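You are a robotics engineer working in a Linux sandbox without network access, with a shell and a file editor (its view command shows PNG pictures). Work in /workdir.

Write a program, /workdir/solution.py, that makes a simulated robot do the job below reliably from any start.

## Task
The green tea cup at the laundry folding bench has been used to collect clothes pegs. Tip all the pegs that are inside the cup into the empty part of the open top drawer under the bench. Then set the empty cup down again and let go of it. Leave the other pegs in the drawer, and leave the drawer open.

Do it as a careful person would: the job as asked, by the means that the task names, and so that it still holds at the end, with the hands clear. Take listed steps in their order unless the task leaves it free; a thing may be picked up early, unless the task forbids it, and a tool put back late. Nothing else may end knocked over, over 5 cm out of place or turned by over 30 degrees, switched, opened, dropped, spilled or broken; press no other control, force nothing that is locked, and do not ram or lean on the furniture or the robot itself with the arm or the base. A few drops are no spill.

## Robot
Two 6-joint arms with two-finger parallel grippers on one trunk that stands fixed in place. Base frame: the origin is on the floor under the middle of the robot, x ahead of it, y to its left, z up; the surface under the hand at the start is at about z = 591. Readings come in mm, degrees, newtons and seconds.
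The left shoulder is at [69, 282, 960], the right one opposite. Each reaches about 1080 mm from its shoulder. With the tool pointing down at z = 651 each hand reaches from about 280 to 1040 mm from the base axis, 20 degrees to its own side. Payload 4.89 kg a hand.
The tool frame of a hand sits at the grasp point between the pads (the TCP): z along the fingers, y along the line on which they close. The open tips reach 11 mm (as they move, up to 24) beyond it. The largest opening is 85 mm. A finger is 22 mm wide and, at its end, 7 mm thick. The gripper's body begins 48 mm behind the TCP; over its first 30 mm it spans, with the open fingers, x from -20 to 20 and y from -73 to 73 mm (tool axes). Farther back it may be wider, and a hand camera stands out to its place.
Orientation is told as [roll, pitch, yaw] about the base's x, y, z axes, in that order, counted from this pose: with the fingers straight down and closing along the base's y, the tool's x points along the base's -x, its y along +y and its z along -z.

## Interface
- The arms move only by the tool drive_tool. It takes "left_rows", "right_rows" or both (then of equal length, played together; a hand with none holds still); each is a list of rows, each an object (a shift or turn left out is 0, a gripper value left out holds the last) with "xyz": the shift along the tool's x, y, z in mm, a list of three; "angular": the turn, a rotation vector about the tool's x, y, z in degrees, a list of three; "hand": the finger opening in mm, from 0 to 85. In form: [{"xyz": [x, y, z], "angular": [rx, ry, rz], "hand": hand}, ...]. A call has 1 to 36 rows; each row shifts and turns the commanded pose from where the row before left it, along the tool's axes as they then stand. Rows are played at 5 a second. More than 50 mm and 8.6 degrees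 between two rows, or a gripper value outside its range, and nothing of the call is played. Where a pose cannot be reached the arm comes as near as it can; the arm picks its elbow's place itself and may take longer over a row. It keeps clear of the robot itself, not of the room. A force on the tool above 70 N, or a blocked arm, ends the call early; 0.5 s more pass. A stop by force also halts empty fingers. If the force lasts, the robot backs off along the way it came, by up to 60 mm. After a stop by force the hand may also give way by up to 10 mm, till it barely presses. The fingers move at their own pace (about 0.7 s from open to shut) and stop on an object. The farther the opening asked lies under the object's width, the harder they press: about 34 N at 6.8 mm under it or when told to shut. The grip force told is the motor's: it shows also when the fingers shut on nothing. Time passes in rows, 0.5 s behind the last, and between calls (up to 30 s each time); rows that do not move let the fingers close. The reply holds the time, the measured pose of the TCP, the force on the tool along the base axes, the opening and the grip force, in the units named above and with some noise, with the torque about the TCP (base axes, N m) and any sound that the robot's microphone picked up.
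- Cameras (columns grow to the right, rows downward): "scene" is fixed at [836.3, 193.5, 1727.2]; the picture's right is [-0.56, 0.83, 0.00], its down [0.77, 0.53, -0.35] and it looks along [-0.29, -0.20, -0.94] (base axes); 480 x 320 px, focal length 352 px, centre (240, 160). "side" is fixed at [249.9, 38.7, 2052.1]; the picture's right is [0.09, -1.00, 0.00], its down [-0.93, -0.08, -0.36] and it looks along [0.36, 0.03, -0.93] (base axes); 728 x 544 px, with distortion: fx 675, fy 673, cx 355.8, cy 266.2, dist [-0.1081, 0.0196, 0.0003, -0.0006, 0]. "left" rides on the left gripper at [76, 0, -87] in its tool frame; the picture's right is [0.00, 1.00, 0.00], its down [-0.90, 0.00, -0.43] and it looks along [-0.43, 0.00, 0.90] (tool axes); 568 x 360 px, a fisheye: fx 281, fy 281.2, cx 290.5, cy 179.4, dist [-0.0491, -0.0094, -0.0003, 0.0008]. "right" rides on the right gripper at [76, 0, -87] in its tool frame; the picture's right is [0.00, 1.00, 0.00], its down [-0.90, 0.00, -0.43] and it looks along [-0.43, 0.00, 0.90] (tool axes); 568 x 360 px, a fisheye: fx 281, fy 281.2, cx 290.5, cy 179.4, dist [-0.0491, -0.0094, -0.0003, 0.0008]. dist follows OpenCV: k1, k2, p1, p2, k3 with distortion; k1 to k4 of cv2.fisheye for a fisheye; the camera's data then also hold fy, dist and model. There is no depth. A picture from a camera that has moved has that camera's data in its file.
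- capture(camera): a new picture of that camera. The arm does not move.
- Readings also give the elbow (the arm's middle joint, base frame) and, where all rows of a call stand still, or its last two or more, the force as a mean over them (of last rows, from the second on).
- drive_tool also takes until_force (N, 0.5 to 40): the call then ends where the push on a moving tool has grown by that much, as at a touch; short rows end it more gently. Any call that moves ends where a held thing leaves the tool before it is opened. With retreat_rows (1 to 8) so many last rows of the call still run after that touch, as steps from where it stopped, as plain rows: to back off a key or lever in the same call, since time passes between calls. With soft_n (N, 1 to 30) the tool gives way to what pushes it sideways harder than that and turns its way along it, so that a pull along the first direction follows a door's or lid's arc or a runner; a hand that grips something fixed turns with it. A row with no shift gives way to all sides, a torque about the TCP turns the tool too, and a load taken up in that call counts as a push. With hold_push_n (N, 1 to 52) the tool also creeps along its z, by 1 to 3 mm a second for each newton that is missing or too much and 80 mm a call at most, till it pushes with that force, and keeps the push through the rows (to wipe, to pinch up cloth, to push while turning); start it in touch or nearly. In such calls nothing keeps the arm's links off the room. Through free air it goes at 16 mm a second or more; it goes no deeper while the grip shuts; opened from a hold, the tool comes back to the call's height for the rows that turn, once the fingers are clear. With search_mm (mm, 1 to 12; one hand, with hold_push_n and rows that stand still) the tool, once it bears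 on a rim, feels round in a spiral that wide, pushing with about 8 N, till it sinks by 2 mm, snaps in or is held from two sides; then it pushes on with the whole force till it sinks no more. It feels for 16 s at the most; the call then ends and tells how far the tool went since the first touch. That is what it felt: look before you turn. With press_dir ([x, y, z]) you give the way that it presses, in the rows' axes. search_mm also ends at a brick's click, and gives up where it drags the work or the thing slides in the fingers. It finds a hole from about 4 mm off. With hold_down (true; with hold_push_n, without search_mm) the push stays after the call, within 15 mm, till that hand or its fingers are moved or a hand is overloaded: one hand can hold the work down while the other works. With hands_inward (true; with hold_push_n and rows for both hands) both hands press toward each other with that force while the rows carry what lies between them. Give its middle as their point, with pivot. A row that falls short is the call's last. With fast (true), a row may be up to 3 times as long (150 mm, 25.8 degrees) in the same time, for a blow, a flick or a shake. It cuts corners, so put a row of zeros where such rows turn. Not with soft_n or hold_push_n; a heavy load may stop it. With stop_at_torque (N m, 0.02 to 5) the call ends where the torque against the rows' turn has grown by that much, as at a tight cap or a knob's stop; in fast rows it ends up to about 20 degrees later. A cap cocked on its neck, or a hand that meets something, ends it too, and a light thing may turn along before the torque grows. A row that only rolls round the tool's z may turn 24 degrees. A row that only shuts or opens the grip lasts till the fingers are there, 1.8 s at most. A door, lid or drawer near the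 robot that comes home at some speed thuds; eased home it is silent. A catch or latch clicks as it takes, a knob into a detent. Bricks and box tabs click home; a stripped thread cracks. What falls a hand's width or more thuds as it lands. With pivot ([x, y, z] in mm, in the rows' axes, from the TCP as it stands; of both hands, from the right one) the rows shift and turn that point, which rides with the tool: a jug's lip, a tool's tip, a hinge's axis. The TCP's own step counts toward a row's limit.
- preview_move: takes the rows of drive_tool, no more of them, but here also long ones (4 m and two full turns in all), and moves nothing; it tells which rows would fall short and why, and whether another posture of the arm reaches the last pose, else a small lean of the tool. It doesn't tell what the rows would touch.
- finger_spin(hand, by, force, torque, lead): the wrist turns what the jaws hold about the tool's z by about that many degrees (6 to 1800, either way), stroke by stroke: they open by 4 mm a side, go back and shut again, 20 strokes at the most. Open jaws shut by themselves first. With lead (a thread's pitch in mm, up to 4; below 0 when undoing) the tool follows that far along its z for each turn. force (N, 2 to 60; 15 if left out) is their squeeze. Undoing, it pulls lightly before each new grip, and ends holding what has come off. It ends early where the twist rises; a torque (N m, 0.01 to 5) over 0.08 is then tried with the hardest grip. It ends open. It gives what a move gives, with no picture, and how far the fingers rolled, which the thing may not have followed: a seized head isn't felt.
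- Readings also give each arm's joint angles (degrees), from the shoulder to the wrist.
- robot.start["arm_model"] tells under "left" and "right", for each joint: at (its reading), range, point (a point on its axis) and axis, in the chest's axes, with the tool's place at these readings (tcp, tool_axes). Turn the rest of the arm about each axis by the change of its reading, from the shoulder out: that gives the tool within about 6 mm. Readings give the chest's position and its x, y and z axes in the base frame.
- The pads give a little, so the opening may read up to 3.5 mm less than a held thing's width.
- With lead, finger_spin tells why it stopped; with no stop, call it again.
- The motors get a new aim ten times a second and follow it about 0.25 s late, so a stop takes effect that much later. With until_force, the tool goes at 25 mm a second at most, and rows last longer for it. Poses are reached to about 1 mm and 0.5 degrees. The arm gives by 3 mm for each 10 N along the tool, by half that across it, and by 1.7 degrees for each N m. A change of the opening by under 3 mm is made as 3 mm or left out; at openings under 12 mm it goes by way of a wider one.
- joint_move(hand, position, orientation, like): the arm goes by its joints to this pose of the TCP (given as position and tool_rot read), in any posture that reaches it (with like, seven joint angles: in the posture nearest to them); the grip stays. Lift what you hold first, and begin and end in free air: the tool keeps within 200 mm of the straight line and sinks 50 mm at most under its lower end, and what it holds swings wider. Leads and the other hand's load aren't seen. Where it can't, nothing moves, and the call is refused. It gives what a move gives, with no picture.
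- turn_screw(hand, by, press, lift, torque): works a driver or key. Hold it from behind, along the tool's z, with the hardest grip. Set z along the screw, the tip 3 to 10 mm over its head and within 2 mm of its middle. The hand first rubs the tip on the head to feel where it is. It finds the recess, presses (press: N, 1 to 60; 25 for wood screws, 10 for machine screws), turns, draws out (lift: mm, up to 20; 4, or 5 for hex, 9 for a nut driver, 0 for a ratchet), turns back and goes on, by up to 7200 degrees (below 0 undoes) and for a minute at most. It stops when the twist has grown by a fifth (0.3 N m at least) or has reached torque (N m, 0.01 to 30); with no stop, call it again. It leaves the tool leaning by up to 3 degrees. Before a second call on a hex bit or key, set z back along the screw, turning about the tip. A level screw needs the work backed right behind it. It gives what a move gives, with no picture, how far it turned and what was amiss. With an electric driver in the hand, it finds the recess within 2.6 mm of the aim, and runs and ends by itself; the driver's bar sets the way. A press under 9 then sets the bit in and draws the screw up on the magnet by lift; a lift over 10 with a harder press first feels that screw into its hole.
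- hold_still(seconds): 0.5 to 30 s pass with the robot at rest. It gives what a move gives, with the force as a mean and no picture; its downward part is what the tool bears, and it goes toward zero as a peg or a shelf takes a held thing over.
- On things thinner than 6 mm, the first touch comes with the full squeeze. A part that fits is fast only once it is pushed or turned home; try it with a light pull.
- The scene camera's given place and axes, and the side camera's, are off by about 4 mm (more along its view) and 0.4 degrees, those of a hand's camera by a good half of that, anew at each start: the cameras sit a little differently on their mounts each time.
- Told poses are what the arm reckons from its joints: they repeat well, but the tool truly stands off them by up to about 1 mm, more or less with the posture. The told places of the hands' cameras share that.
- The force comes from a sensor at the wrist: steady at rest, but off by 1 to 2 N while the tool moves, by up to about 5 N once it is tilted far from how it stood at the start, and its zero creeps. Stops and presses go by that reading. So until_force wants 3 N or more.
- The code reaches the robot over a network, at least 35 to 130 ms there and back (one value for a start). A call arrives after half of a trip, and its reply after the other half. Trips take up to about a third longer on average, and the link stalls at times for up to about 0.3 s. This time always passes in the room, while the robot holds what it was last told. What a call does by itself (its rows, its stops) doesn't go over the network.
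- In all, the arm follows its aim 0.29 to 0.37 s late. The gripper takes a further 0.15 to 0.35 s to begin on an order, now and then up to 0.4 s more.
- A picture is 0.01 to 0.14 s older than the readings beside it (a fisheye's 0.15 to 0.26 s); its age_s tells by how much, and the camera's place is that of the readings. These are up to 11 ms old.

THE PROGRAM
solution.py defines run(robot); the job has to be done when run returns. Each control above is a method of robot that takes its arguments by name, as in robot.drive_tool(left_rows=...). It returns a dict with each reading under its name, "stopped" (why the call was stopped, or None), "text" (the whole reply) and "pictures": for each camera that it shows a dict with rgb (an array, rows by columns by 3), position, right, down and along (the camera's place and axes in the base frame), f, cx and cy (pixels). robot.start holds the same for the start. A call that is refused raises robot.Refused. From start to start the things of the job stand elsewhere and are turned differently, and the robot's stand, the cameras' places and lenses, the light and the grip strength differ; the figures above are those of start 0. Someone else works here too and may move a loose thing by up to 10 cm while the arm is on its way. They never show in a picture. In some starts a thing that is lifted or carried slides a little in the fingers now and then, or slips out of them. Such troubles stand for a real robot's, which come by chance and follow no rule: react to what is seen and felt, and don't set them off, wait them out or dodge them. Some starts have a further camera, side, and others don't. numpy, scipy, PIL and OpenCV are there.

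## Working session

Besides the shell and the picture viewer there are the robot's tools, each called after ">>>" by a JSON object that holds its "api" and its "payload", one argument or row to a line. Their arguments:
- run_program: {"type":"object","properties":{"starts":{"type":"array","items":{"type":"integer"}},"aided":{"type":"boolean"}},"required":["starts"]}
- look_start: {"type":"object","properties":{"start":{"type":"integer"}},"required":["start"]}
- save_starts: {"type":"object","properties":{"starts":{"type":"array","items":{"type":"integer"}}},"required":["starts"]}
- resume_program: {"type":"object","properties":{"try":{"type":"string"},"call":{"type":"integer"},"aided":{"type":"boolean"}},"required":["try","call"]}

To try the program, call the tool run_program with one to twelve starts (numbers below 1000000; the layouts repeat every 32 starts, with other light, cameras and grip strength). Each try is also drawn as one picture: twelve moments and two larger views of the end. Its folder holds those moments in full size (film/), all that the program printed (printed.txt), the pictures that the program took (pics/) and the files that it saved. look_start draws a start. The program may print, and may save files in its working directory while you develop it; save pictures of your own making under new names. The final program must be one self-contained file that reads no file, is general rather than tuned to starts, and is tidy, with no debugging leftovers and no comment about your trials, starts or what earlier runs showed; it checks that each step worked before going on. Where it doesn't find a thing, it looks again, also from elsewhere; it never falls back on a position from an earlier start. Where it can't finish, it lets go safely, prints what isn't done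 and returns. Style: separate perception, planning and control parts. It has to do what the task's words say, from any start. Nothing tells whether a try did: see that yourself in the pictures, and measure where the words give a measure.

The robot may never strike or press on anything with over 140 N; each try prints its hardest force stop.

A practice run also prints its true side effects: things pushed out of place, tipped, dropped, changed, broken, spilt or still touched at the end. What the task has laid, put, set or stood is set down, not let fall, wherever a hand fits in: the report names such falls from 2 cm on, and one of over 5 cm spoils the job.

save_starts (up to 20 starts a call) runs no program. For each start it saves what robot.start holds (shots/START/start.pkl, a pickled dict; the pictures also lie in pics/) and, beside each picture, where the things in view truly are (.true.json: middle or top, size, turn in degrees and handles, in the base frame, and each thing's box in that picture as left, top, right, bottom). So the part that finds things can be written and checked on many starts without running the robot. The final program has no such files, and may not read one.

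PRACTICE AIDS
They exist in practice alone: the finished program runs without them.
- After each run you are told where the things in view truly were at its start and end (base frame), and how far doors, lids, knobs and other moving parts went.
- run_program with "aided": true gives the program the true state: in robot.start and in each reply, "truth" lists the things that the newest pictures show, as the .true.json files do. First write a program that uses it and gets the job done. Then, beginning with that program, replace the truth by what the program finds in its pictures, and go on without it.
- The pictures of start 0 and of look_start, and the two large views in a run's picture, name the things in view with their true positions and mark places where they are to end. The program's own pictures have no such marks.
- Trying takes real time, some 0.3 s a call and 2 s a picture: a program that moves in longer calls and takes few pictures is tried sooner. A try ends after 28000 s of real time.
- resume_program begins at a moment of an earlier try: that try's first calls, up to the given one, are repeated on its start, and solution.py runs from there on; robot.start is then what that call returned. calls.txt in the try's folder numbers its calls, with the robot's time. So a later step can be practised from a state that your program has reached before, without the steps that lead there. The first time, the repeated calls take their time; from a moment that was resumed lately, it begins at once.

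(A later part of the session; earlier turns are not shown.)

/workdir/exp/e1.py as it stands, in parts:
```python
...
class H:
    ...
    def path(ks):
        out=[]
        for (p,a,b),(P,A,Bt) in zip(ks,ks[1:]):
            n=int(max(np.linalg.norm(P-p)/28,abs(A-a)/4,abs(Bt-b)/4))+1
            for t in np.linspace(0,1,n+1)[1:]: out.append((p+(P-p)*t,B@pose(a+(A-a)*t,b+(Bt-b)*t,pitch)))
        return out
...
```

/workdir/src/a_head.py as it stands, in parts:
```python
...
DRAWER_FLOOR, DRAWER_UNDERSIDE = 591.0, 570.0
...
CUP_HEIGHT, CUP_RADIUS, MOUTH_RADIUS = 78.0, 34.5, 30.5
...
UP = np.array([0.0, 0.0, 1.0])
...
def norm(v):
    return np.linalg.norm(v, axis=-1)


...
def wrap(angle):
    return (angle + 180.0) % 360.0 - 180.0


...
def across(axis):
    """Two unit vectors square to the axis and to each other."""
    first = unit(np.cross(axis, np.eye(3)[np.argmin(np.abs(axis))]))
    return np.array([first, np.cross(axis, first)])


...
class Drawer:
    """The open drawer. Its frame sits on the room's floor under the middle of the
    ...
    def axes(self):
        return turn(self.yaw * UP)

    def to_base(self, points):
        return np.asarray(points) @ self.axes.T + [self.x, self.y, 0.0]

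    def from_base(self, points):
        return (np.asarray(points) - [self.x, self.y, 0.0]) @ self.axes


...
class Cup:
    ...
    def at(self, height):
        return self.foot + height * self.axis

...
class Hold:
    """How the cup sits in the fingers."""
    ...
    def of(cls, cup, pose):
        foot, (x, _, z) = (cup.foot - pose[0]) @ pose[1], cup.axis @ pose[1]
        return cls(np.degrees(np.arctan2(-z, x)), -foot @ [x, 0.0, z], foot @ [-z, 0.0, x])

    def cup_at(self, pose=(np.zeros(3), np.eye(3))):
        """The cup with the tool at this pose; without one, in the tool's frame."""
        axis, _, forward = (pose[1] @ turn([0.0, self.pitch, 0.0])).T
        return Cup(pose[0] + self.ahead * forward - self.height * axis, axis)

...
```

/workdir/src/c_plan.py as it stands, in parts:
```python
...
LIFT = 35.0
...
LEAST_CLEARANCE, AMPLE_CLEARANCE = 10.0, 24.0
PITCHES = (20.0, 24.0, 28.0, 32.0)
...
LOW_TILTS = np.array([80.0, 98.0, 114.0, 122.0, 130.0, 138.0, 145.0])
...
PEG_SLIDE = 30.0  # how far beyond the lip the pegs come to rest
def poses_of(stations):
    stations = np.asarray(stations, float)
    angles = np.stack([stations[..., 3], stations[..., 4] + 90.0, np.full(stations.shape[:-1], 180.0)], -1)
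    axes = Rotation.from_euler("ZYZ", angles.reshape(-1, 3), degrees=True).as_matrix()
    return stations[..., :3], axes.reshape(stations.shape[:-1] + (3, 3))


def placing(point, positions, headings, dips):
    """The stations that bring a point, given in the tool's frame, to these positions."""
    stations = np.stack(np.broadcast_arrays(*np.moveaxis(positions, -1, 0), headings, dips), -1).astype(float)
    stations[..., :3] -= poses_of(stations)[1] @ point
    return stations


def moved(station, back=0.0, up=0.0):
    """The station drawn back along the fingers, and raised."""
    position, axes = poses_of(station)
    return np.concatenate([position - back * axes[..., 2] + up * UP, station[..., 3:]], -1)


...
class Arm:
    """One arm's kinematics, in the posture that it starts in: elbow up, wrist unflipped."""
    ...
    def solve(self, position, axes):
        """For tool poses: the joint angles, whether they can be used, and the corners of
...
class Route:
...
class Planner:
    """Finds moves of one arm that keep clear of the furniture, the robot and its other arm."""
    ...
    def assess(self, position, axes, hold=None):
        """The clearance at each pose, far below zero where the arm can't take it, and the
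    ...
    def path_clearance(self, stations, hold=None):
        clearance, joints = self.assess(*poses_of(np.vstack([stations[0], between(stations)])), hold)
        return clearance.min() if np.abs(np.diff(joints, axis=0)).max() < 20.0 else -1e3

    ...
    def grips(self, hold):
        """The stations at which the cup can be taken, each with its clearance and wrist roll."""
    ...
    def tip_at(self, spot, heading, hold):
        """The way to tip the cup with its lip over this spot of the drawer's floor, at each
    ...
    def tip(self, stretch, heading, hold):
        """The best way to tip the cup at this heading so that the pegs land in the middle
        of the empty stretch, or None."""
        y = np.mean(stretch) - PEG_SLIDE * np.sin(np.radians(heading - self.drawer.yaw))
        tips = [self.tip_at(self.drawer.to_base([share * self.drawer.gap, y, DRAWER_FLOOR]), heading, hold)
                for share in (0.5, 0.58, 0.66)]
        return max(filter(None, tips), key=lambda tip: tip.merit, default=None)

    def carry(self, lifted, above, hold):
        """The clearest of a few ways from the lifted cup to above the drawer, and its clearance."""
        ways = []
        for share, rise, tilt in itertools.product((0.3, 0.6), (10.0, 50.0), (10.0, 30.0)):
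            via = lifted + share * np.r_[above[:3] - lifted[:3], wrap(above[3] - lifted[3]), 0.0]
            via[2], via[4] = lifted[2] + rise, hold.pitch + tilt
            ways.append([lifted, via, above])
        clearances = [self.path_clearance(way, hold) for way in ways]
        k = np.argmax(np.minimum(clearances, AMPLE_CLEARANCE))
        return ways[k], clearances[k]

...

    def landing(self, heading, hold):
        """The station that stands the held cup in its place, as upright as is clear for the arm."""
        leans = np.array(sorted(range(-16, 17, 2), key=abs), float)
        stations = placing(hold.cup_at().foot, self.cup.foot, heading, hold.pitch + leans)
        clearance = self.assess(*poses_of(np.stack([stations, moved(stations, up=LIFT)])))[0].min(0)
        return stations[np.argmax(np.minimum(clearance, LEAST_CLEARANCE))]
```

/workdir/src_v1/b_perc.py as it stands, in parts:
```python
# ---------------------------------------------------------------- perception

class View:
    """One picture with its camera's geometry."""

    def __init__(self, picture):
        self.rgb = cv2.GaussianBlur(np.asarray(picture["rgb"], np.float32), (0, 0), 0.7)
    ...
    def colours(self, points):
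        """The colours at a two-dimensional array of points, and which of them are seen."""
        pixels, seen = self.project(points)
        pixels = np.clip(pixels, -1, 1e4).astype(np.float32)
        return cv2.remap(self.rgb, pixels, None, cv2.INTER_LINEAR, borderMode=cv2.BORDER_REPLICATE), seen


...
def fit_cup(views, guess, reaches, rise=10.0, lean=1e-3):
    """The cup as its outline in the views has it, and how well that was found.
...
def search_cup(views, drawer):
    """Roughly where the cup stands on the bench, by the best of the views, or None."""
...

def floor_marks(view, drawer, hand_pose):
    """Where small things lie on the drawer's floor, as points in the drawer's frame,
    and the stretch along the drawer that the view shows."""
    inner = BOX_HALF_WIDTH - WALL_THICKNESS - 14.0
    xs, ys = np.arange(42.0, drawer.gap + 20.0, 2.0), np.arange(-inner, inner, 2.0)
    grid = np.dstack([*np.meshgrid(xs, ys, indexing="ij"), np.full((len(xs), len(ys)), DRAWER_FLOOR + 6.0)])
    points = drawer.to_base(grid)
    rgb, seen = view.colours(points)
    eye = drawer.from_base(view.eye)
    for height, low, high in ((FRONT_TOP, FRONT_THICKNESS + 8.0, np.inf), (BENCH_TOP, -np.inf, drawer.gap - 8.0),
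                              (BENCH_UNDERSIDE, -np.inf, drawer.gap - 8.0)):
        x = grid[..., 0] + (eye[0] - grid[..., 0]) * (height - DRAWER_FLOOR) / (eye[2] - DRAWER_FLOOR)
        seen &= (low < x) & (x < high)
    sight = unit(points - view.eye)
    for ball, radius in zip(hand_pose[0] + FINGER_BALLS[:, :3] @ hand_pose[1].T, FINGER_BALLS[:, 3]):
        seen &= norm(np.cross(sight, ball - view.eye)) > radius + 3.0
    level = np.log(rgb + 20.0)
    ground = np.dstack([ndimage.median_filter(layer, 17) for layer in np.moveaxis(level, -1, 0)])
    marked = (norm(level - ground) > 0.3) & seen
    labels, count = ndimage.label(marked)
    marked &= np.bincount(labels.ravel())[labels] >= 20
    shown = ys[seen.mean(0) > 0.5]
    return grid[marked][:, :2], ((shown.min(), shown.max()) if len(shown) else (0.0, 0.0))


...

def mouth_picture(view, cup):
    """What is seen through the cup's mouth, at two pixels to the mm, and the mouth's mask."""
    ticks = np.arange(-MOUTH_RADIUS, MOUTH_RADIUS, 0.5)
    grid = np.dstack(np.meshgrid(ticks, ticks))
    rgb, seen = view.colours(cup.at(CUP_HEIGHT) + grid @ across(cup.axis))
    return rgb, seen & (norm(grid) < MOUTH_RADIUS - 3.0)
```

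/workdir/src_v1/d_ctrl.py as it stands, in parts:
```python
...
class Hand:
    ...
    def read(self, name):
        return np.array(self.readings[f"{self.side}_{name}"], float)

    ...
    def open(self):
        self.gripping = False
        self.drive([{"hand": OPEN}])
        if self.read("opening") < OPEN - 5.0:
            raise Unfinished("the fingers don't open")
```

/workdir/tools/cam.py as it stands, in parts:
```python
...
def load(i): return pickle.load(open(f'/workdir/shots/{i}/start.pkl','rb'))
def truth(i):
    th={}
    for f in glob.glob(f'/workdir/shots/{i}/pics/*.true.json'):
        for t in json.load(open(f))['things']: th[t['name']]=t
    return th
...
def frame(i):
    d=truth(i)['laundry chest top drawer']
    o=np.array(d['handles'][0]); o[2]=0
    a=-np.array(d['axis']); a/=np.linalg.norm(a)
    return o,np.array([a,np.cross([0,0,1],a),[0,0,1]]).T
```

```bash
cd /workdir && cat > tools/t19.py <<'E'
import sys,time; sys.path.insert(0,'tools')
from cam import load,truth,frame
exec(open('src/a_head.py').read()+open('src/b_perc.py').read()+open('src/c_plan.py').read())
np.set_printoptions(precision=0,suppress=True,linewidth=200)
i=int(sys.argv[1])
s=load(i); o,B=frame(i); p=o+28*B[:,0]; d=Drawer(p[0],p[1],np.degrees(np.arctan2(B[1,0],B[0,0])),274.)
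cup=Cup(np.array(truth(i)['tea cup']['centre'])-39*UP,UP)
print(d,cup,d.from_base(cup.foot))
for a,b in (('right','left'),('left','right')):
    arm=Arm(s,a); P=Planner(arm,Arm(s,b),d,cup)
    for pitch in PITCHES:
        h=Hold(pitch); g=P.grips(h)
        print(a,pitch,'grips',[(round(x[0][3]-d.yaw),round(x[1]),round(x[2])) for x in g][::3])
        for skew in (0,-10,10,-20,20,-30):
            t=P.tip((-272,5),d.yaw-90+skew,h)
            if t: print('   tip',skew,round(t.clearance),len(t.tilt),arm.solve(*poses_of(t.down[0]))[0],arm.solve(*poses_of(t.tilt[-1]))[0])
    h=Hold(20.)
    if a=='left':
      for skew in (-10,-20):
        for share in (0.5,0.66):
            spot=d.to_base([share*274,-104,DRAWER_FLOOR]); heights=np.arange(38.,150,20)[:,None]
            ch=placing(h.lip,spot+heights[...,None]*UP,d.yaw-90+skew,h.pitch+LOW_TILTS); c,j=P.assess(*poses_of(ch),h); print(skew,share); print(c); print(j[2])
E
OMP_NUM_THREADS=1 python3 tools/t19.py 28
```

```text
Drawer(x=np.float64(449.7989898732233), y=np.float64(-59.201010126776666), yaw=np.float64(45.0), gap=274.0) Cup(foot=array([1010.,   62.,  872.]), axis=array([0., 0., 1.])) [ 482. -310.  872.]
right 20.0 grips [(-7, 16, 172)]
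   tip 0 22 7 [  30.   29.   79.  110.   98. -105.] [   7.   71.   52.   56.   41. -162.]
   tip -10 22 7 [ 30.  30.  76. 107.  98. -95.] [   5.   65.   65.   69.   33. -156.]
   tip 10 22 7 [  29.   27.   82.  112.   97. -116.] [   9.   78.   36.   45.   48. -166.]
   tip -20 22 7 [ 30.  32.  73. 104.  98. -85.] [   3.   56.   79.   81.   26. -147.]
   tip 20 13 6 [  28.   23.   88.  116.   96. -127.] [  11.   70.   41.   47.   57. -165.]
   tip -30 19 6 [ 29.  34.  70. 102.  98. -75.] [   4.   50.   94.  117.   25. -118.]
right 24.0 grips [(-9, 16, 171), (-3, 21, 168), (3, 21, 164)]
   tip 0 25 7 [  28.   26.   83.  110.   94. -107.] [   6.   70.   54.   51.   41. -167.]
   tip -10 24 7 [ 29.  30.  76. 107.  94. -97.] [   5.   67.   62.   60.   32. -162.]
   tip 10 27 7 [  27.   25.   85.  111.   94. -118.] [   8.   77.   40.   41.   48. -170.]
   tip -20 18 7 [ 28.  32.  74. 105.  94. -87.] [   3.   58.   76.   71.   24. -155.]
   tip 20 15 5 [  27.   24.   87.  113.   93. -128.] [  11.   76.   45.   62.   58. -162.]
   tip -30 23 5 [ 28.  33.  71. 103.  94. -77.] [   5.   50.   94.  124.   28. -113.]
right 28.0 grips [(-11, 16, 171), (-5, 21, 167), (1, 22, 163), (7, 19, 159)]
   tip 0 25 7 [  27.   29.   78.  107.   90. -108.] [   7.   75.   43.   40.   39. -171.]
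   tip -10 25 7 [ 27.  30.  76. 106.  90. -98.] [   5.   69.   58.   50.   31. -168.]
   tip 10 25 6 [  26.   25.   83.  109.   90. -119.] [   8.   74.   44.   48.   48. -167.]
   tip -20 25 5 [ 26.  28.  79. 107.  90. -89.] [   4.   51.   87.   96.   30. -136.]
   tip 20 13 5 [  26.   24.   85.  109.   90. -129.] [  11.   77.   40.   54.   57. -165.]
   tip -30 21 5 [ 27.  32.  73. 105.  90. -78.] [   4.   50.   94.  119.   24. -117.]
right 32.0 grips [(-13, 16, 172), (-7, 21, 168), (-1, 21, 163), (5, 19, 158)]
   tip 0 22 6 [  25.   26.   81.  106.   86. -110.] [   6.   70.   54.   50.   40. -168.]
   tip -10 26 6 [ 26.  30.  76. 105.  86. -99.] [   5.   67.   61.   58.   31. -163.]
   tip 10 22 6 [  25.   29.   78.  104.   87. -120.] [   9.   81.   31.   35.   47. -170.]
   tip -20 14 7 [ 26.  31.  75. 106.  86. -89.] [   3.   64.   67.   49.   22. -173.]
left 20.0 grips [(-119, 19, 131), (-113, 15, 141)]
left 24.0 grips [(-121, 17, 123), (-115, 23, 133), (-109, 26, 142), (-103, 24, 149), (-97, 18, 155), (-91, 15, 160), (-85, 12, 165), (-79, 10, 168), (-39, 15, -170), (-33, 16, -166), (-27, 20, -162), (-21, 20, -157)]
left 28.0 grips [(-121, 16, 120), (-115, 23, 130), (-109, 26, 139), (-103, 29, 146), (-97, 31, 152), (-91, 33, 158), (-85, 27, 163), (-79, 22, 167), (-73, 17, 171), (-41, 19, -170), (-35, 23, -165), (-29, 26, -161), (-23, 22, -156)]
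left 32.0 grips [(-119, 17, 121), (-113, 23, 130), (-107, 27, 138), (-101, 29, 146), (-95, 31, 152), (-89, 33, 157), (-83, 27, 162), (-77, 22, 167), (-71, 17, 171), (-43, 18, -170), (-37, 24, -165), (-31, 27, -161), (-25, 24, -156), (-19, 18, -150)]
-10 0.5
[[   20.    34.    26. -1000. -1000. -1000. -1000.]
 [   39.    38.    35. -1000. -1000. -1000. -1000.]
 [   41.    42.    41. -1000. -1000. -1000. -1000.]
 [   48.    46.    41. -1000. -1000. -1000. -1000.]
 [   51.    46.    41. -1000. -1000. -1000. -1000.]
 [   51.    46.    42. -1000. -1000. -1000. -1000.]]
[[ 29.  52.  82. 124.  94. 154.]
 [ 31.  61.  60.  95. 101. 159.]
 [ 33.  76.  30.  64. 105. 164.]
 [ 34.  91.  -0.  41. 107. 167.]
 [ 34.  93.  -0.  34. 108. 169.]
 [ 35.  94.  -0.  27. 109. 172.]
 [ 35.  96.  -0.  21. 109. 175.]]
-10 0.66
[[   14.    21.    16. -1000. -1000. -1000. -1000.]
 [   17.    21.    24. -1000. -1000. -1000. -1000.]
 [   17.    21.    24. -1000. -1000. -1000. -1000.]
 [   17.    21.    24. -1000. -1000. -1000. -1000.]
 [   17.    21.    24. -1000. -1000. -1000. -1000.]
 [   17.    21.    24. -1000. -1000. -1000. -1000.]]
[[ 25.  53.  80. 124.  95. 151.]
 [ 28.  62.  59.  95. 102. 156.]
 [ 30.  77.  28.  64. 107. 162.]
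 [ 31.  92.  -0.  42. 109. 165.]
 [ 32.  93.  -0.  35. 110. 168.]
 [ 32.  94.  -0.  28. 111. 171.]
 [ 33.  96.  -0.  22. 112. 174.]]
-20 0.5
[[   20.    37.    28. -1000. -1000. -1000. -1000.]
 [   38.    41.    34. -1000. -1000. -1000. -1000.]
 [   48.    43.    36. -1000. -1000. -1000. -1000.]
 [   54.    46.    36. -1000. -1000. -1000. -1000.]
 [   57.    46.    36. -1000. -1000. -1000. -1000.]
 [   57.    48.    37. -1000. -1000. -1000. -1000.]]
[[ 29.  52.  82. 126.  96. 144.]
 [ 32.  60.  61.  98. 105. 151.]
 [ 35.  74.  35.  69. 110. 157.]
 [ 36.  89.   5.  46. 113. 161.]
 [ 36.  93.  -0.  36. 114. 165.]
 [ 37.  94.  -0.  29. 116. 169.]
 [ 38.  96.  -0.  22. 116. 172.]]
-20 0.66
[[   13.    22.    16. -1000. -1000. -1000. -1000.]
 [   15.    22.    28. -1000. -1000. -1000. -1000.]
 [   15.    22.    28. -1000. -1000. -1000. -1000.]
 [   15.    22.    28. -1000. -1000. -1000. -1000.]
 [   15.    22.    28. -1000. -1000. -1000. -1000.]
 [   15.    22.    28. -1000. -1000. -1000. -1000.]]
[[ 26.  53.  80. 125.  96. 141.]
 [ 29.  61.  61.  98. 106. 148.]
 [ 32.  74.  35.  70. 112. 155.]
 [ 33.  90.   3.  46. 115. 159.]
 [ 34.  93.  -0.  37. 117. 163.]
 [ 34.  94.  -0.  29. 118. 168.]
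 [ 35.  96.  -0.  23. 119. 171.]]
```

```bash
cd /workdir && python3 - <<'E'
s=open('src/c_plan.py').read()
old=s[s.index("    def carry(self, lifted, above, hold):"):s.index("    def landing(")]
new='''    def carry(self, lifted, above, hold, long_way):
        """The clearest of a few ways from the lifted cup to above the drawer, and its clearance.
        The long way has the hand spin round over the drawer, as the wrist can't roll past its stop."""
        ends = [above]
        if long_way:
            swing = wrap(above[3] - lifted[3])
            swing -= np.copysign(360.0, swing)
            ends = [np.r_[above[:3], lifted[3] + share * swing, above[4]] for share in (0.1, 0.4, 0.7, 1.0)]
        ways = []
        for share, rise, tilt in itertools.product((0.3, 0.6), (10.0, 50.0), (10.0, 30.0)):
            via = lifted + share * np.r_[ends[0][:3] - lifted[:3], wrap(ends[0][3] - lifted[3]), 0.0]
            via[2], via[4] = lifted[2] + rise, hold.pitch + tilt
            ways.append([lifted, via, *ends])
        clearances = [self.path_clearance(way, hold) for way in ways]
        k = np.argmax(np.minimum(clearances, AMPLE_CLEARANCE))
        return ways[k], clearances[k]

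    def route(self, stretch):
        """The best way to take the cup, carry it and tip it away from the other pegs, or None."""
        outward = self.drawer.yaw + 90.0 * np.sign(np.mean(stretch))
        options = []
        for hold in map(Hold, PITCHES):
            grips = self.grips(hold)
            tips = [self.tip(stretch, outward + skew, hold) for skew in (0, -10, 10, -20, 20)] if grips else []
            for tip in filter(None, tips):
                roll = self.arm.solve(*poses_of(tip.down[0]))[0][5]
                for grip, clearance, grip_roll in grips:
                    swing = abs(grip_roll - roll)
                    merit = min(clearance, AMPLE_CLEARANCE) + tip.merit - 0.1 * abs(tip.down[0, 3] - outward)
                    merit -= 0.03 * swing + 0.05 * abs(wrap(grip[3] - tip.down[0, 3]))
                    options.append((merit, hold, grip, tip, swing > 180.0, min(clearance, tip.clearance)))
        options.sort(key=lambda option: -option[0])
        for _, hold, grip, tip, long_way, clearance in options[:10] + options[10::max(1, len(options) // 60)]:
            carry, carry_clearance = self.carry(moved(grip, up=LIFT), tip.down[0], hold, long_way)
            if carry_clearance > max(LEAST_CLEARANCE, min(clearance, AMPLE_CLEARANCE) - 6.0):
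                return Route(hold, grip, carry, tip)
        return None

'''
s=s.replace(old,new)
open('src/c_plan.py','w').write(s)
E
cat > tools/t12.py <<'E'
import sys,time; sys.path.insert(0,'tools')
from cam import load,truth,frame
exec(open('src/a_head.py').read()+open('src/b_perc.py').read()+open('src/c_plan.py').read())
for i in map(int,sys.argv[1:]):
    s=load(i); o,B=frame(i); p=o+28*B[:,0]; d=Drawer(p[0],p[1],np.degrees(np.arctan2(B[1,0],B[0,0])),274.)
    c0=np.array(truth(i)['tea cup']['centre'])-39*UP
    line=f'{i} {d.from_base(c0)[:2].round()} '
    for a in range(0,360,45):
        c=c0+d.axes@[90*np.cos(np.radians(a)),90*np.sin(np.radians(a)),0]; l=d.from_base(c)
        if l[1]>-275 or l[0]<317: c[2]=850
        txt='--'
        for a_,b in(('right','left'),('left','right')):
            r=Planner(Arm(s,a_),Arm(s,b),d,Cup(c,UP)).route((-272,5))
            if r is not None:
                txt=f"{a_[0]}{r.hold.pitch:.0f} g{r.grip[3]-d.yaw:.0f}{'L' if len(r.carry)>3 else ''}"; break
        line+=txt.ljust(12)
    print(line,flush=True)
E
export OMP_NUM_THREADS=1; python3 tools/t11.py 28 9 14 20; (python3 tools/t12.py $(seq 0 15) > /tmp/a.txt 2>&1 & python3 tools/t12.py $(seq 16 31) > /tmp/b.txt 2>&1; wait); cat /tmp/a.txt /tmp/b.txt
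```

```text
28 r p 24.0 gh -1 ph -90 lip [ 137. -104.] [ 38.  38.  38.  48.  58.  88. 108.] clear 25 35 [ 14.  81.  23. 167.  62. 167.] 6 6 True True 1.5
9 r p 24.0 gh -53 ph -80 lip [ 137. -104.] [ 38.  38.  38.  38.  58.  88. 108.] clear 27 22 [  21.   81.   22.  167.  116. -167.] 3 3 True True 1.3
14 r p 28.0 gh -51 ph -90 lip [ 159. -104.] [ 38.  38.  38.  48.  68.  98. 118.] clear 23 32 [  20.   81.   21.  161.  113. -167.] 6 5 True True 1.2
20 r p 28.0 gh -53 ph -90 lip [ 159. -104.] [ 38.  38.  38.  48.  68.  98. 118.] clear 23 34 [  22.   78.   26.  163.  116. -165.] 3 2 True True 1.3
0 [ 408. -308.] r28 g-51    r28 g-69    r24 g-53    r24 g-65    r24 g-71    r24 g-73    r24 g-75    r28 g-55    
1 [ 475. -339.] --          r28 g-53    r28 g-73    r24 g-71    r24 g-75    r28 g-81    r28 g-61    --          
2 [ 398. -320.] r28 g-51    r28 g-71    r28 g-71    r24 g-71    r24 g-75    r24 g-77    r24 g-75    r28 g-55    
3 [ 386. -308.] r28 g-59    r32 g-57    r24 g-63    r24 g-67    r24 g-71    r24 g-75    r24 g-75    r28 g-65    
4 [ 485. -329.] --          r32 g-49    r28 g-71    r28 g-73    r24 g-75    r28 g-81    r28 g-59    --          
5 [ 384. -332.] r28 g-59    r28 g-69    r24 g-65    r24 g-67    r24 g-73    r24 g-75    r24 g-77    r28 g-63    
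6 [ 478. -340.] r28 g-68    r28 g-62    r28 g-62    r24 g-60    r24 g-66    r28 g-76    r28 g-76    r28 g-72    
7 [ 361. -321.] r28 g-77    r28 g-53    r24 g-59    r24 g-71    r24 g-77    r24 g-79    r24 g-79    r28 g-81    
8 [ 400. -306.] r28 g-55    r28 g-69    r24 g-57    r24 g-65    r24 g-71    r24 g-75    r24 g-75    r28 g-59    
9 [ 429. -333.] --          --          r28 g-53    r24 g-69    r24 g-73    r24 g-69    --          --          
10 [ 363. -316.] r24 g-71    r28 g-53    r24 g-61    r24 g-67    r24 g-71    r24 g-75    r24 g-75    r24 g-73    
11 [ 442. -322.] r28 g-3L    r32 g-51    r28 g-67    r24 g-67    r24 g-71    r24 g-75    r28 g-63    r24 g-5L    
12 [ 355. -315.] r28 g-67    r28 g-73    r24 g-67    r24 g-71    r24 g-75    r24 g-79    r24 g-79    r28 g-71    
13 [ 454. -336.] --          r32 g-43    r28 g-71    r28 g-73    r24 g-75    r24 g-77    r28 g-53    --          
14 [ 485. -336.] --          --          r32 g-57    r28 g-73    r24 g-73    r28 g-67    --          --          
15 [ 449. -303.] --          r32 g-47    r28 g-45    r24 g-59    r24 g-71    r24 g-75    r28 g-57    --          
16 [ 398. -302.] r28 g-51    r28 g-71    r24 g-53    r24 g-63    r24 g-73    r24 g-77    r24 g-77    r28 g-55    
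17 [ 371. -308.] r28 g-66    r28 g-60    r24 g-54    r24 g-162   r24 g-170   r24 g-72    r24 g-72    r28 g-72    
18 [ 401. -310.] r28 g-53    r28 g-69    r24 g-57    r24 g-67    r24 g-71    r24 g-75    r24 g-75    r28 g-57    
19 [ 355. -313.] r24 g-49    r28 g-65    r24 g-67    r24 g-69    r24 g-75    r24 g-77    r24 g-71    r24 g-55    
20 [ 433. -304.] --          r32 g-5L    r28 g-53    r24 g-67    r24 g-73    r24 g-71    r28 g-11L   --          
21 [ 357. -316.] r24 g-71    r28 g-57    r24 g-65    r24 g-67    r24 g-71    r24 g-75    r24 g-75    r24 g-73    
22 [ 469. -312.] r28 g-43    r32 g-59    r28 g-71    r28 g-63    r24 g-73    r24 g-77    r28 g-67    r28 g-47    
23 [ 366. -302.] r24 g-73    r28 g-47    r24 g-55    r24 g-67    r24 g-75    r24 g-79    r24 g-79    r28 g-79    
24 [ 385. -317.] --          r32 g-51    r24 g-63    r24 g-69    r24 g-73    r24 g-77    r24 g-61    --          
25 [ 385. -318.] r28 g-68    r28 g-62    r28 g-58    r28 g-154   r28 g-72    r28 g-76    r28 g-78    r28 g-74    
26 [ 480. -332.] --          r32 g-51    r28 g-73    r28 g-73    r24 g-75    r28 g-81    r28 g-59    --          
27 [ 414. -343.] r24 g-7L    r28 g-57    r28 g-73    r24 g-71    r24 g-75    r24 g-79    r28 g-63    r28 g-13L   
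28 [ 482. -310.] --          --          r32 g-41    r28 g-69    r24 g-69    r24 g-57    --          --          
29 [ 403. -337.] --          r24 g1L     r24 g-53    r24 g-71    r24 g-75    r24 g-77    r28 g-53    --          
30 [ 412. -339.] r24 g-5L    r28 g-59    r28 g-73    r24 g-71    r24 g-75    r24 g-79    r28 g-65    r24 g-9L    
31 [ 376. -307.] r28 g-59    r28 g-71    r24 g-67    r24 g-69    r24 g-75    r24 g-77    r24 g-77    r28 g-63    
```

```bash
cd /workdir && python3 - <<'E'
s=open('src/c_plan.py').read()
old=s[s.index("    def route(self, stretch):"):s.index("        options.sort(")]
new='''    def route(self, stretch, inward=False):
        """The best way to take the cup, carry it and tip it, or None. The cup is tipped along
        the drawer: away from its middle, or else inward."""
        along = self.drawer.yaw + np.sign(np.mean(stretch)) * (-90.0 if inward else 90.0)
        options = []
        for hold in map(Hold, PITCHES):
            grips = self.grips(hold)
            tips = [self.tip(stretch, along + skew, hold) for skew in (0, -10, 10, -20, 20)] if grips else []
            for tip in filter(None, tips):
                roll = self.arm.solve(*poses_of(tip.down[0]))[0][5]
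                for grip, clearance, grip_roll in grips:
                    swing = abs(grip_roll - roll)
                    merit = min(clearance, AMPLE_CLEARANCE) + tip.merit - 0.1 * abs(tip.down[0, 3] - along)
                    merit -= 0.03 * swing + 0.05 * abs(wrap(grip[3] - tip.down[0, 3]))
                    options.append((merit, hold, grip, tip, swing > 180.0, min(clearance, tip.clearance)))
'''
s=s.replace(old,new)
old=s[s.index("        y = np.mean(stretch) - PEG_SLIDE"):s.index("        tips = [self.tip_at(")]
new='''        way = np.sign(wrap(heading - self.drawer.yaw))
        y = np.mean(stretch) - way * PEG_SLIDE * (1.0 if way * np.mean(stretch) > 0.0 else 2.0)
'''
s=s.replace(old,new)
open('src/c_plan.py','w').write(s)
s=open('tools/t12.py').read()
s=s.replace("""for a_,b in(('right','left'),('left','right')):
            r=Planner(Arm(s,a_),Arm(s,b),d,Cup(c,UP)).route((-272,5))""","""for a_,b,inw in(('right','left',0),('left','right',0),('left','right',1),('right','left',1)):
            r=Planner(Arm(s,a_),Arm(s,b),d,Cup(c,UP)).route((-272,5),inw)""")
s=s.replace("""{'L' if len(r.carry)>3 else ''}"; break""","""{'L' if len(r.carry)>3 else ''}"+(' I'+str((poses_of(r.tip.tilt)[0]+poses_of(r.tip.tilt)[1]@r.hold.lip)[[2,4],2].round().astype(int)-591) if inw else ''); break""").replace("ljust(12)","ljust(22)").replace("range(0,360,45)","(-90,-45,0,45)")
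open('tools/t12.py','w').write(s)
E
export OMP_NUM_THREADS=1; (python3 tools/t12.py 1 4 9 13 14 15 > /tmp/a.txt 2>&1 & python3 tools/t12.py 20 24 26 28 29 > /tmp/b.txt 2>&1; wait); cat /tmp/a.txt /tmp/b.txt
```

```text
1 [ 475. -339.] r28 g-61              --                    --                    r28 g-53              
4 [ 485. -329.] r28 g-59              --                    --                    r32 g-49              
9 [ 429. -333.] --                    --                    --                    --                    
13 [ 454. -336.] r28 g-53              --                    --                    r32 g-43              
14 [ 485. -336.] --                    --                    --                    --                    
15 [ 449. -303.] r28 g-57              --                    --                    r32 g-47              
20 [ 433. -304.] r28 g-11L             --                    --                    r32 g-5L              
24 [ 385. -317.] r24 g-61              --                    --                    r32 g-51              
26 [ 480. -332.] r28 g-59              --                    --                    r32 g-51              
28 [ 482. -310.] --                    --                    --                    --                    
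29 [ 403. -337.] r28 g-53              --                    --                    r24 g1L               
```

```bash
cd /workdir && cat > tools/t19.py <<'E'
import sys,time; sys.path.insert(0,'tools')
from cam import load,truth,frame
exec(open('src/a_head.py').read()+open('src/b_perc.py').read()+open('src/c_plan.py').read())
np.set_printoptions(precision=0,suppress=True,linewidth=200)
i=int(sys.argv[1]); dx,dy=map(float,sys.argv[2:4])
s=load(i); o,B=frame(i); p=o+28*B[:,0]; d=Drawer(p[0],p[1],np.degrees(np.arctan2(B[1,0],B[0,0])),274.)
cup=Cup(np.array(truth(i)['tea cup']['centre'])-39*UP+d.axes@[dx,dy,0],UP)
print(d,cup,d.from_base(cup.foot))
for a,b in (('right','left'),('left','right')):
    arm=Arm(s,a); P=Planner(arm,Arm(s,b),d,cup); print(a,norm((cup.foot-arm.base)[:2]))
    for pitch in (12.,16.,20.,24.,28.,32.):
        h=Hold(pitch); g=P.grips(h)
        print(a,pitch,'grips',[(round(x[0][3]-d.yaw),round(x[1]),round(x[2])) for x in g][::3])
    h=Hold(24.)
    if a=='left':
      for hd,y in ((90,-193),(70,-193),(110,-193),(-90,-70),(-110,-70)):
        for share in (0.5,):
            spot=d.to_base([share*274,y,DRAWER_FLOOR]); heights=np.arange(38.,150,25)[:,None]
            ch=placing(h.lip,spot+heights[...,None]*UP,d.yaw+hd,h.pitch+LOW_TILTS); c,j=P.assess(*poses_of(ch),h); print(hd,share); print(c); print(j[2,[0,2,4]])
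E
OMP_NUM_THREADS=1 python3 tools/t19.py 28 90 0
```

```text
Drawer(x=np.float64(449.7989898732233), y=np.float64(-59.201010126776666), yaw=np.float64(45.0), gap=274.0) Cup(foot=array([1074.,  126.,  872.]), axis=array([0., 0., 1.])) [ 572. -310.  872.]
right 1151.1680346146884
right 12.0 grips []
right 16.0 grips []
right 20.0 grips []
right 24.0 grips []
right 28.0 grips []
right 32.0 grips []
left 1055.515655309403
left 12.0 grips []
left 16.0 grips []
left 20.0 grips []
left 24.0 grips [(-93, 18, 155), (-87, 14, 160), (-81, 12, 165), (-75, 10, 169)]
left 28.0 grips [(-95, 17, 151), (-89, 21, 156), (-83, 24, 161), (-77, 23, 166), (-71, 19, 170), (-39, 17, -171)]
left 32.0 grips [(-93, 18, 150), (-87, 22, 156), (-81, 24, 161), (-75, 23, 165), (-69, 18, 170), (-41, 16, -171), (-35, 18, -167)]
90 0.5
[[-18. -24. -25. -27. -30. -34. -37.]
 [  3. -24. -25. -27. -30. -34. -37.]
 [ 10. -16. -25. -27. -30. -34. -37.]
 [ 14.   4. -25. -27. -30. -34. -37.]
 [ 27.  28. -23. -27. -30. -34. -37.]]
[[ 30.  61.  68. 142.  86. -15.]
 [ 26.  62.  90. 198.  76. -13.]
 [ 25.  69.  90. 222.  72.  -9.]]
70 0.5
[[-20. -43. -45. -45. -45. -45. -45.]
 [  4. -42. -45. -45. -45. -45. -45.]
 [  9. -17. -45. -45. -45. -45. -45.]
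 [ 14.   7. -45. -45. -45. -45. -45.]
 [ 30.  32. -27. -45. -45. -45. -45.]]
[[ 29.  61.  67. 140.  82. -35.]
 [ 22.  62.  88. 189.  59. -32.]
 [ 19.  69.  88. 212.  49. -25.]]
110 0.5
[[-13.   6.  -5. -18. -23. -25. -36.]
 [  5.   6.  -0. -16. -23. -25. -26.]
 [  9.   9.  -0.  -6. -23. -25. -26.]
 [ 14.  21.  -0.  -6. -11. -25. -26.]
 [ 30.  40.   7.  -6. -11. -22. -26.]]
[[ 30.  61.  68. 143.  91.   5.]
 [ 32.  63.  88. 199.  95.   4.]
 [ 32.  70.  88. 222.  96.   3.]]
-90 0.5
[[   24.    30.    12. -1000. -1000. -1000. -1000.]
 [   35.    35.    37. -1000. -1000. -1000. -1000.]
 [   38.    40.    41. -1000. -1000. -1000. -1000.]
 [   46.    46.    46. -1000. -1000. -1000. -1000.]
 [   46.    46.    46. -1000. -1000. -1000. -1000.]]
[[ 28.  49.  85. 121.  94. 164.]
 [ 31.  73.  36.  62. 100. 171.]
 [ 32.  93.  -0.  29. 102. 174.]]
-110 0.5
[[   24.    34.    21.     6. -1000. -1000. -1000.]
 [   46.    38.    30.    12. -1000. -1000. -1000.]
 [   50.    45.    35.    24. -1000. -1000. -1000.]
 [   56.    45.    35.    31. -1000. -1000. -1000.]
 [   56.    46.    35.    31. -1000. -1000. -1000.]]
[[ 29.  49.  86. 123.  98. 145.]
 [ 35.  70.  43.  69. 112. 159.]
 [ 36.  93.  -0.  32. 115. 167.]]
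```

```bash
cd /workdir && python3 - <<'E'
s=open('src/c_plan.py').read()
s=s.replace('''    def route(self, stretch, inward=False):
        """The best way to take the cup, carry it and tip it, or None. The cup is tipped along
        the drawer: away from its middle, or else inward."""
        along = self.drawer.yaw + np.sign(np.mean(stretch)) * (-90.0 if inward else 90.0)
''','''    def route(self, stretch):
        """The best way to take the cup, carry it and tip it away from the other pegs, or None."""
        along = self.drawer.yaw + np.copysign(90.0, np.mean(stretch))
''')
s=s.replace('''        way = np.sign(wrap(heading - self.drawer.yaw))
        y = np.mean(stretch) - way * PEG_SLIDE * (1.0 if way * np.mean(stretch) > 0.0 else 2.0)
''','''        y = np.mean(stretch) - PEG_SLIDE * np.sin(np.radians(heading - self.drawer.yaw))
''')
s=s.replace('''def placing(point''','''def station_of(pose):
    position, axes = pose
    heading = np.degrees(np.arctan2(axes[0, 1], -axes[1, 1]))
    return np.r_[position, heading, 90.0 + np.degrees(np.arctan2(-axes[2, 0], -axes[2, 2]))]


def placing(point''')
open('src/c_plan.py','w').write(s)

s=open('src/b_perc.py').read()
s=s.replace('''def floor_marks(''','''def measure_cup(view, drawer):
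    """The cup as it stands upright on the bench in a close view, or None."""
    cup = search_cup([view], drawer)
    if cup is None:
        return None
    cup, found = fit_cup([view], cup, (16, 10, 6, 3))
    return cup if found[0] > CLEAR_OUTLINE else None


def measure_hold(view, pose, hold):
    """How the cup sits in the fingers now, as it may have slid or swung; None if that can't be seen."""
    guesses = [Hold(hold.pitch + swing, hold.height + slide, hold.ahead)
               for swing, slide in ((0, 0), (0, 15), (0, 30), (15, 0), (-15, 0), (15, 15))]
    fits = [fit_cup([view], guess.cup_at(pose), (16, 8, 4, 3), rise=20.0, lean=10.0) for guess in guesses]
    cup, found = max(fits, key=lambda fit: fit[1][0])
    return Hold.of(cup, pose) if found[0] > CLEAR_OUTLINE else None


def floor_marks(''')
old=s[s.index("def mouth_picture("):]
new='''def shows_pegs(view, cup):
    """Whether anything but the plain green inside is seen through the cup's mouth."""
    ticks = np.arange(-MOUTH_RADIUS, MOUTH_RADIUS, 0.5)
    grid = np.dstack(np.meshgrid(ticks, ticks))
    rgb, seen = view.colours(cup.at(CUP_HEIGHT) + grid @ across(cup.axis))
    inside = seen & (norm(grid) < MOUTH_RADIUS - 3.0)
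    tint = np.log(cv2.GaussianBlur(rgb, (0, 0), 1.5) + 8.0)
    coloured = np.maximum(tint[..., 0], tint[..., 2]) - tint[..., 1] > 0.25
    level = np.log(rgb + 15.0)
    edged = norm(cv2.GaussianBlur(level, (0, 0), 1.0) - cv2.GaussianBlur(level, (0, 0), 2.5)) > 0.12
    return (coloured & inside).sum() > 0.015 * inside.sum() or (edged & inside).sum() > 0.085 * inside.sum()


'''
s=s.replace(old,new)
s=s.replace('''# ---------------------------------------------------------------- perception

''','''# ---------------------------------------------------------------- perception

CLEAR_OUTLINE = 0.45  # the share of a thing's outline that has to be found


''')
open('src/b_perc.py','w').write(s)
E
cat tools/t17.py; cat tools/t16.py
```

```text
import pickle,numpy as np,cv2
np.set_printoptions(precision=3,suppress=True,linewidth=200)
rows=[r for k,r in enumerate(pickle.load(open('/tmp/mouth.pkl','rb'))) if k!=5]
full=np.array([r[1]<2 or (r[0]=='009_start9' and r[1]==2) for r in rows]); dark=np.array([r[1]==2 for r in rows])
G=lambda a,s:cv2.GaussianBlur(a,(0,0),s)
def report(name,f):
    v=np.array([f(r[2],r[3]) for r in rows])
    print(name,'full lit',np.sort(v[full&~dark])[:3],'full dark',v[full&dark],'| empty lit',np.sort(v[~full&~dark])[-3:],'empty dark',np.sort(v[~full&dark])[-3:])
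for s1,s2 in((1.0,2.5),(1.5,3),(1.5,4)):
  for t in(0.05,0.08,0.12):
    def f(rgb,m):
        L=np.log(rgb+15); d=np.linalg.norm(G(L,s1)-G(L,s2),axis=-1); return (d[m]>t).mean()
    report(f'dog {s1},{s2},{t}',f)
for t in(0.1,0.2,0.3):
    def f(rgb,m):
        L=np.log(G(rgb,1.5)+8); return ((np.maximum(L[...,0],L[...,2])-L[...,1])[m]>t).mean()
    report(f'nongreen {t}',f)
for t in(0.0,0.05,0.1):
    def f(rgb,m):
        L=np.log(G(rgb,1.5)+8); return (((L[...,0]+L[...,2])/2-L[...,1])[m]>t).mean()
    report(f'magenta {t}',f)
for t in(0.004,0.007,0.01,0.015):
    def f(rgb,m):
        L=np.log(G(rgb.mean(-1),1.5)+12); gy,gx=np.gradient(L); a,b=np.gradient(gy); c=np.gradient(gx)[1]
        r=np.hypot(G((a-c)/2,1),G(b,1)); return (r[m]>t).mean()
    report(f'ridge {t}',f)
import sys,time; sys.path.insert(0,'tools')
from data import shots
exec(open('src/a_head.py').read()+open('src/b_perc.py').read())
np.set_printoptions(precision=1,suppress=True,linewidth=200)
ims=[]; last=None; rows=[]
for s in shots('runs/00[49]_*/0*.pkl'):
    if s['open']<75 and s['cup']:
        d=s['f'].split('/')[1]
        if d!=last: pitch=round(s['dip']); last=d; k=0; print(); print(d,end=' ')
        v=View(s['pic']); h0=Hold(pitch)
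        c,fd=fit_cup([v],h0.cup_at(s['pose']),(40,24,12,6,3),rise=20.,lean=10.); h=Hold.of(c,s['pose'])
        tp=s['dip']-s['cup']['tilt']
        err=(c.at(39)-s['cup']['centre'])@s['pose'][1]
        print(f"| p{h.pitch:.0f}({tp:.0f}) h{h.height:.0f} a{h.ahead:.0f} e{err[0]:.0f},{err[2]:.0f} f{fd[0]:.2f}",end=' ')
        rgb,m=mouth_picture(v,c)
        pegs=sum(1 for t in s['truth'] if 'peg' in t['name'] and norm(np.array(t['centre'])-s['cup']['centre'])<45)
        rows.append((d,k,rgb,m,pegs)); k+=1
import pickle; pickle.dump(rows,open('/tmp/mouth.pkl','wb'))
ims=[np.clip(255*((r[2]*r[3][...,None])/160)**0.6,0,255).astype(np.uint8)[...,::-1] for r in rows]
ims+=[ims[0]*0]*(-len(ims)%10)
cv2.imwrite('v/a.png',np.vstack([np.hstack(ims[k:k+10]) for k in range(0,len(ims),10)]))
```

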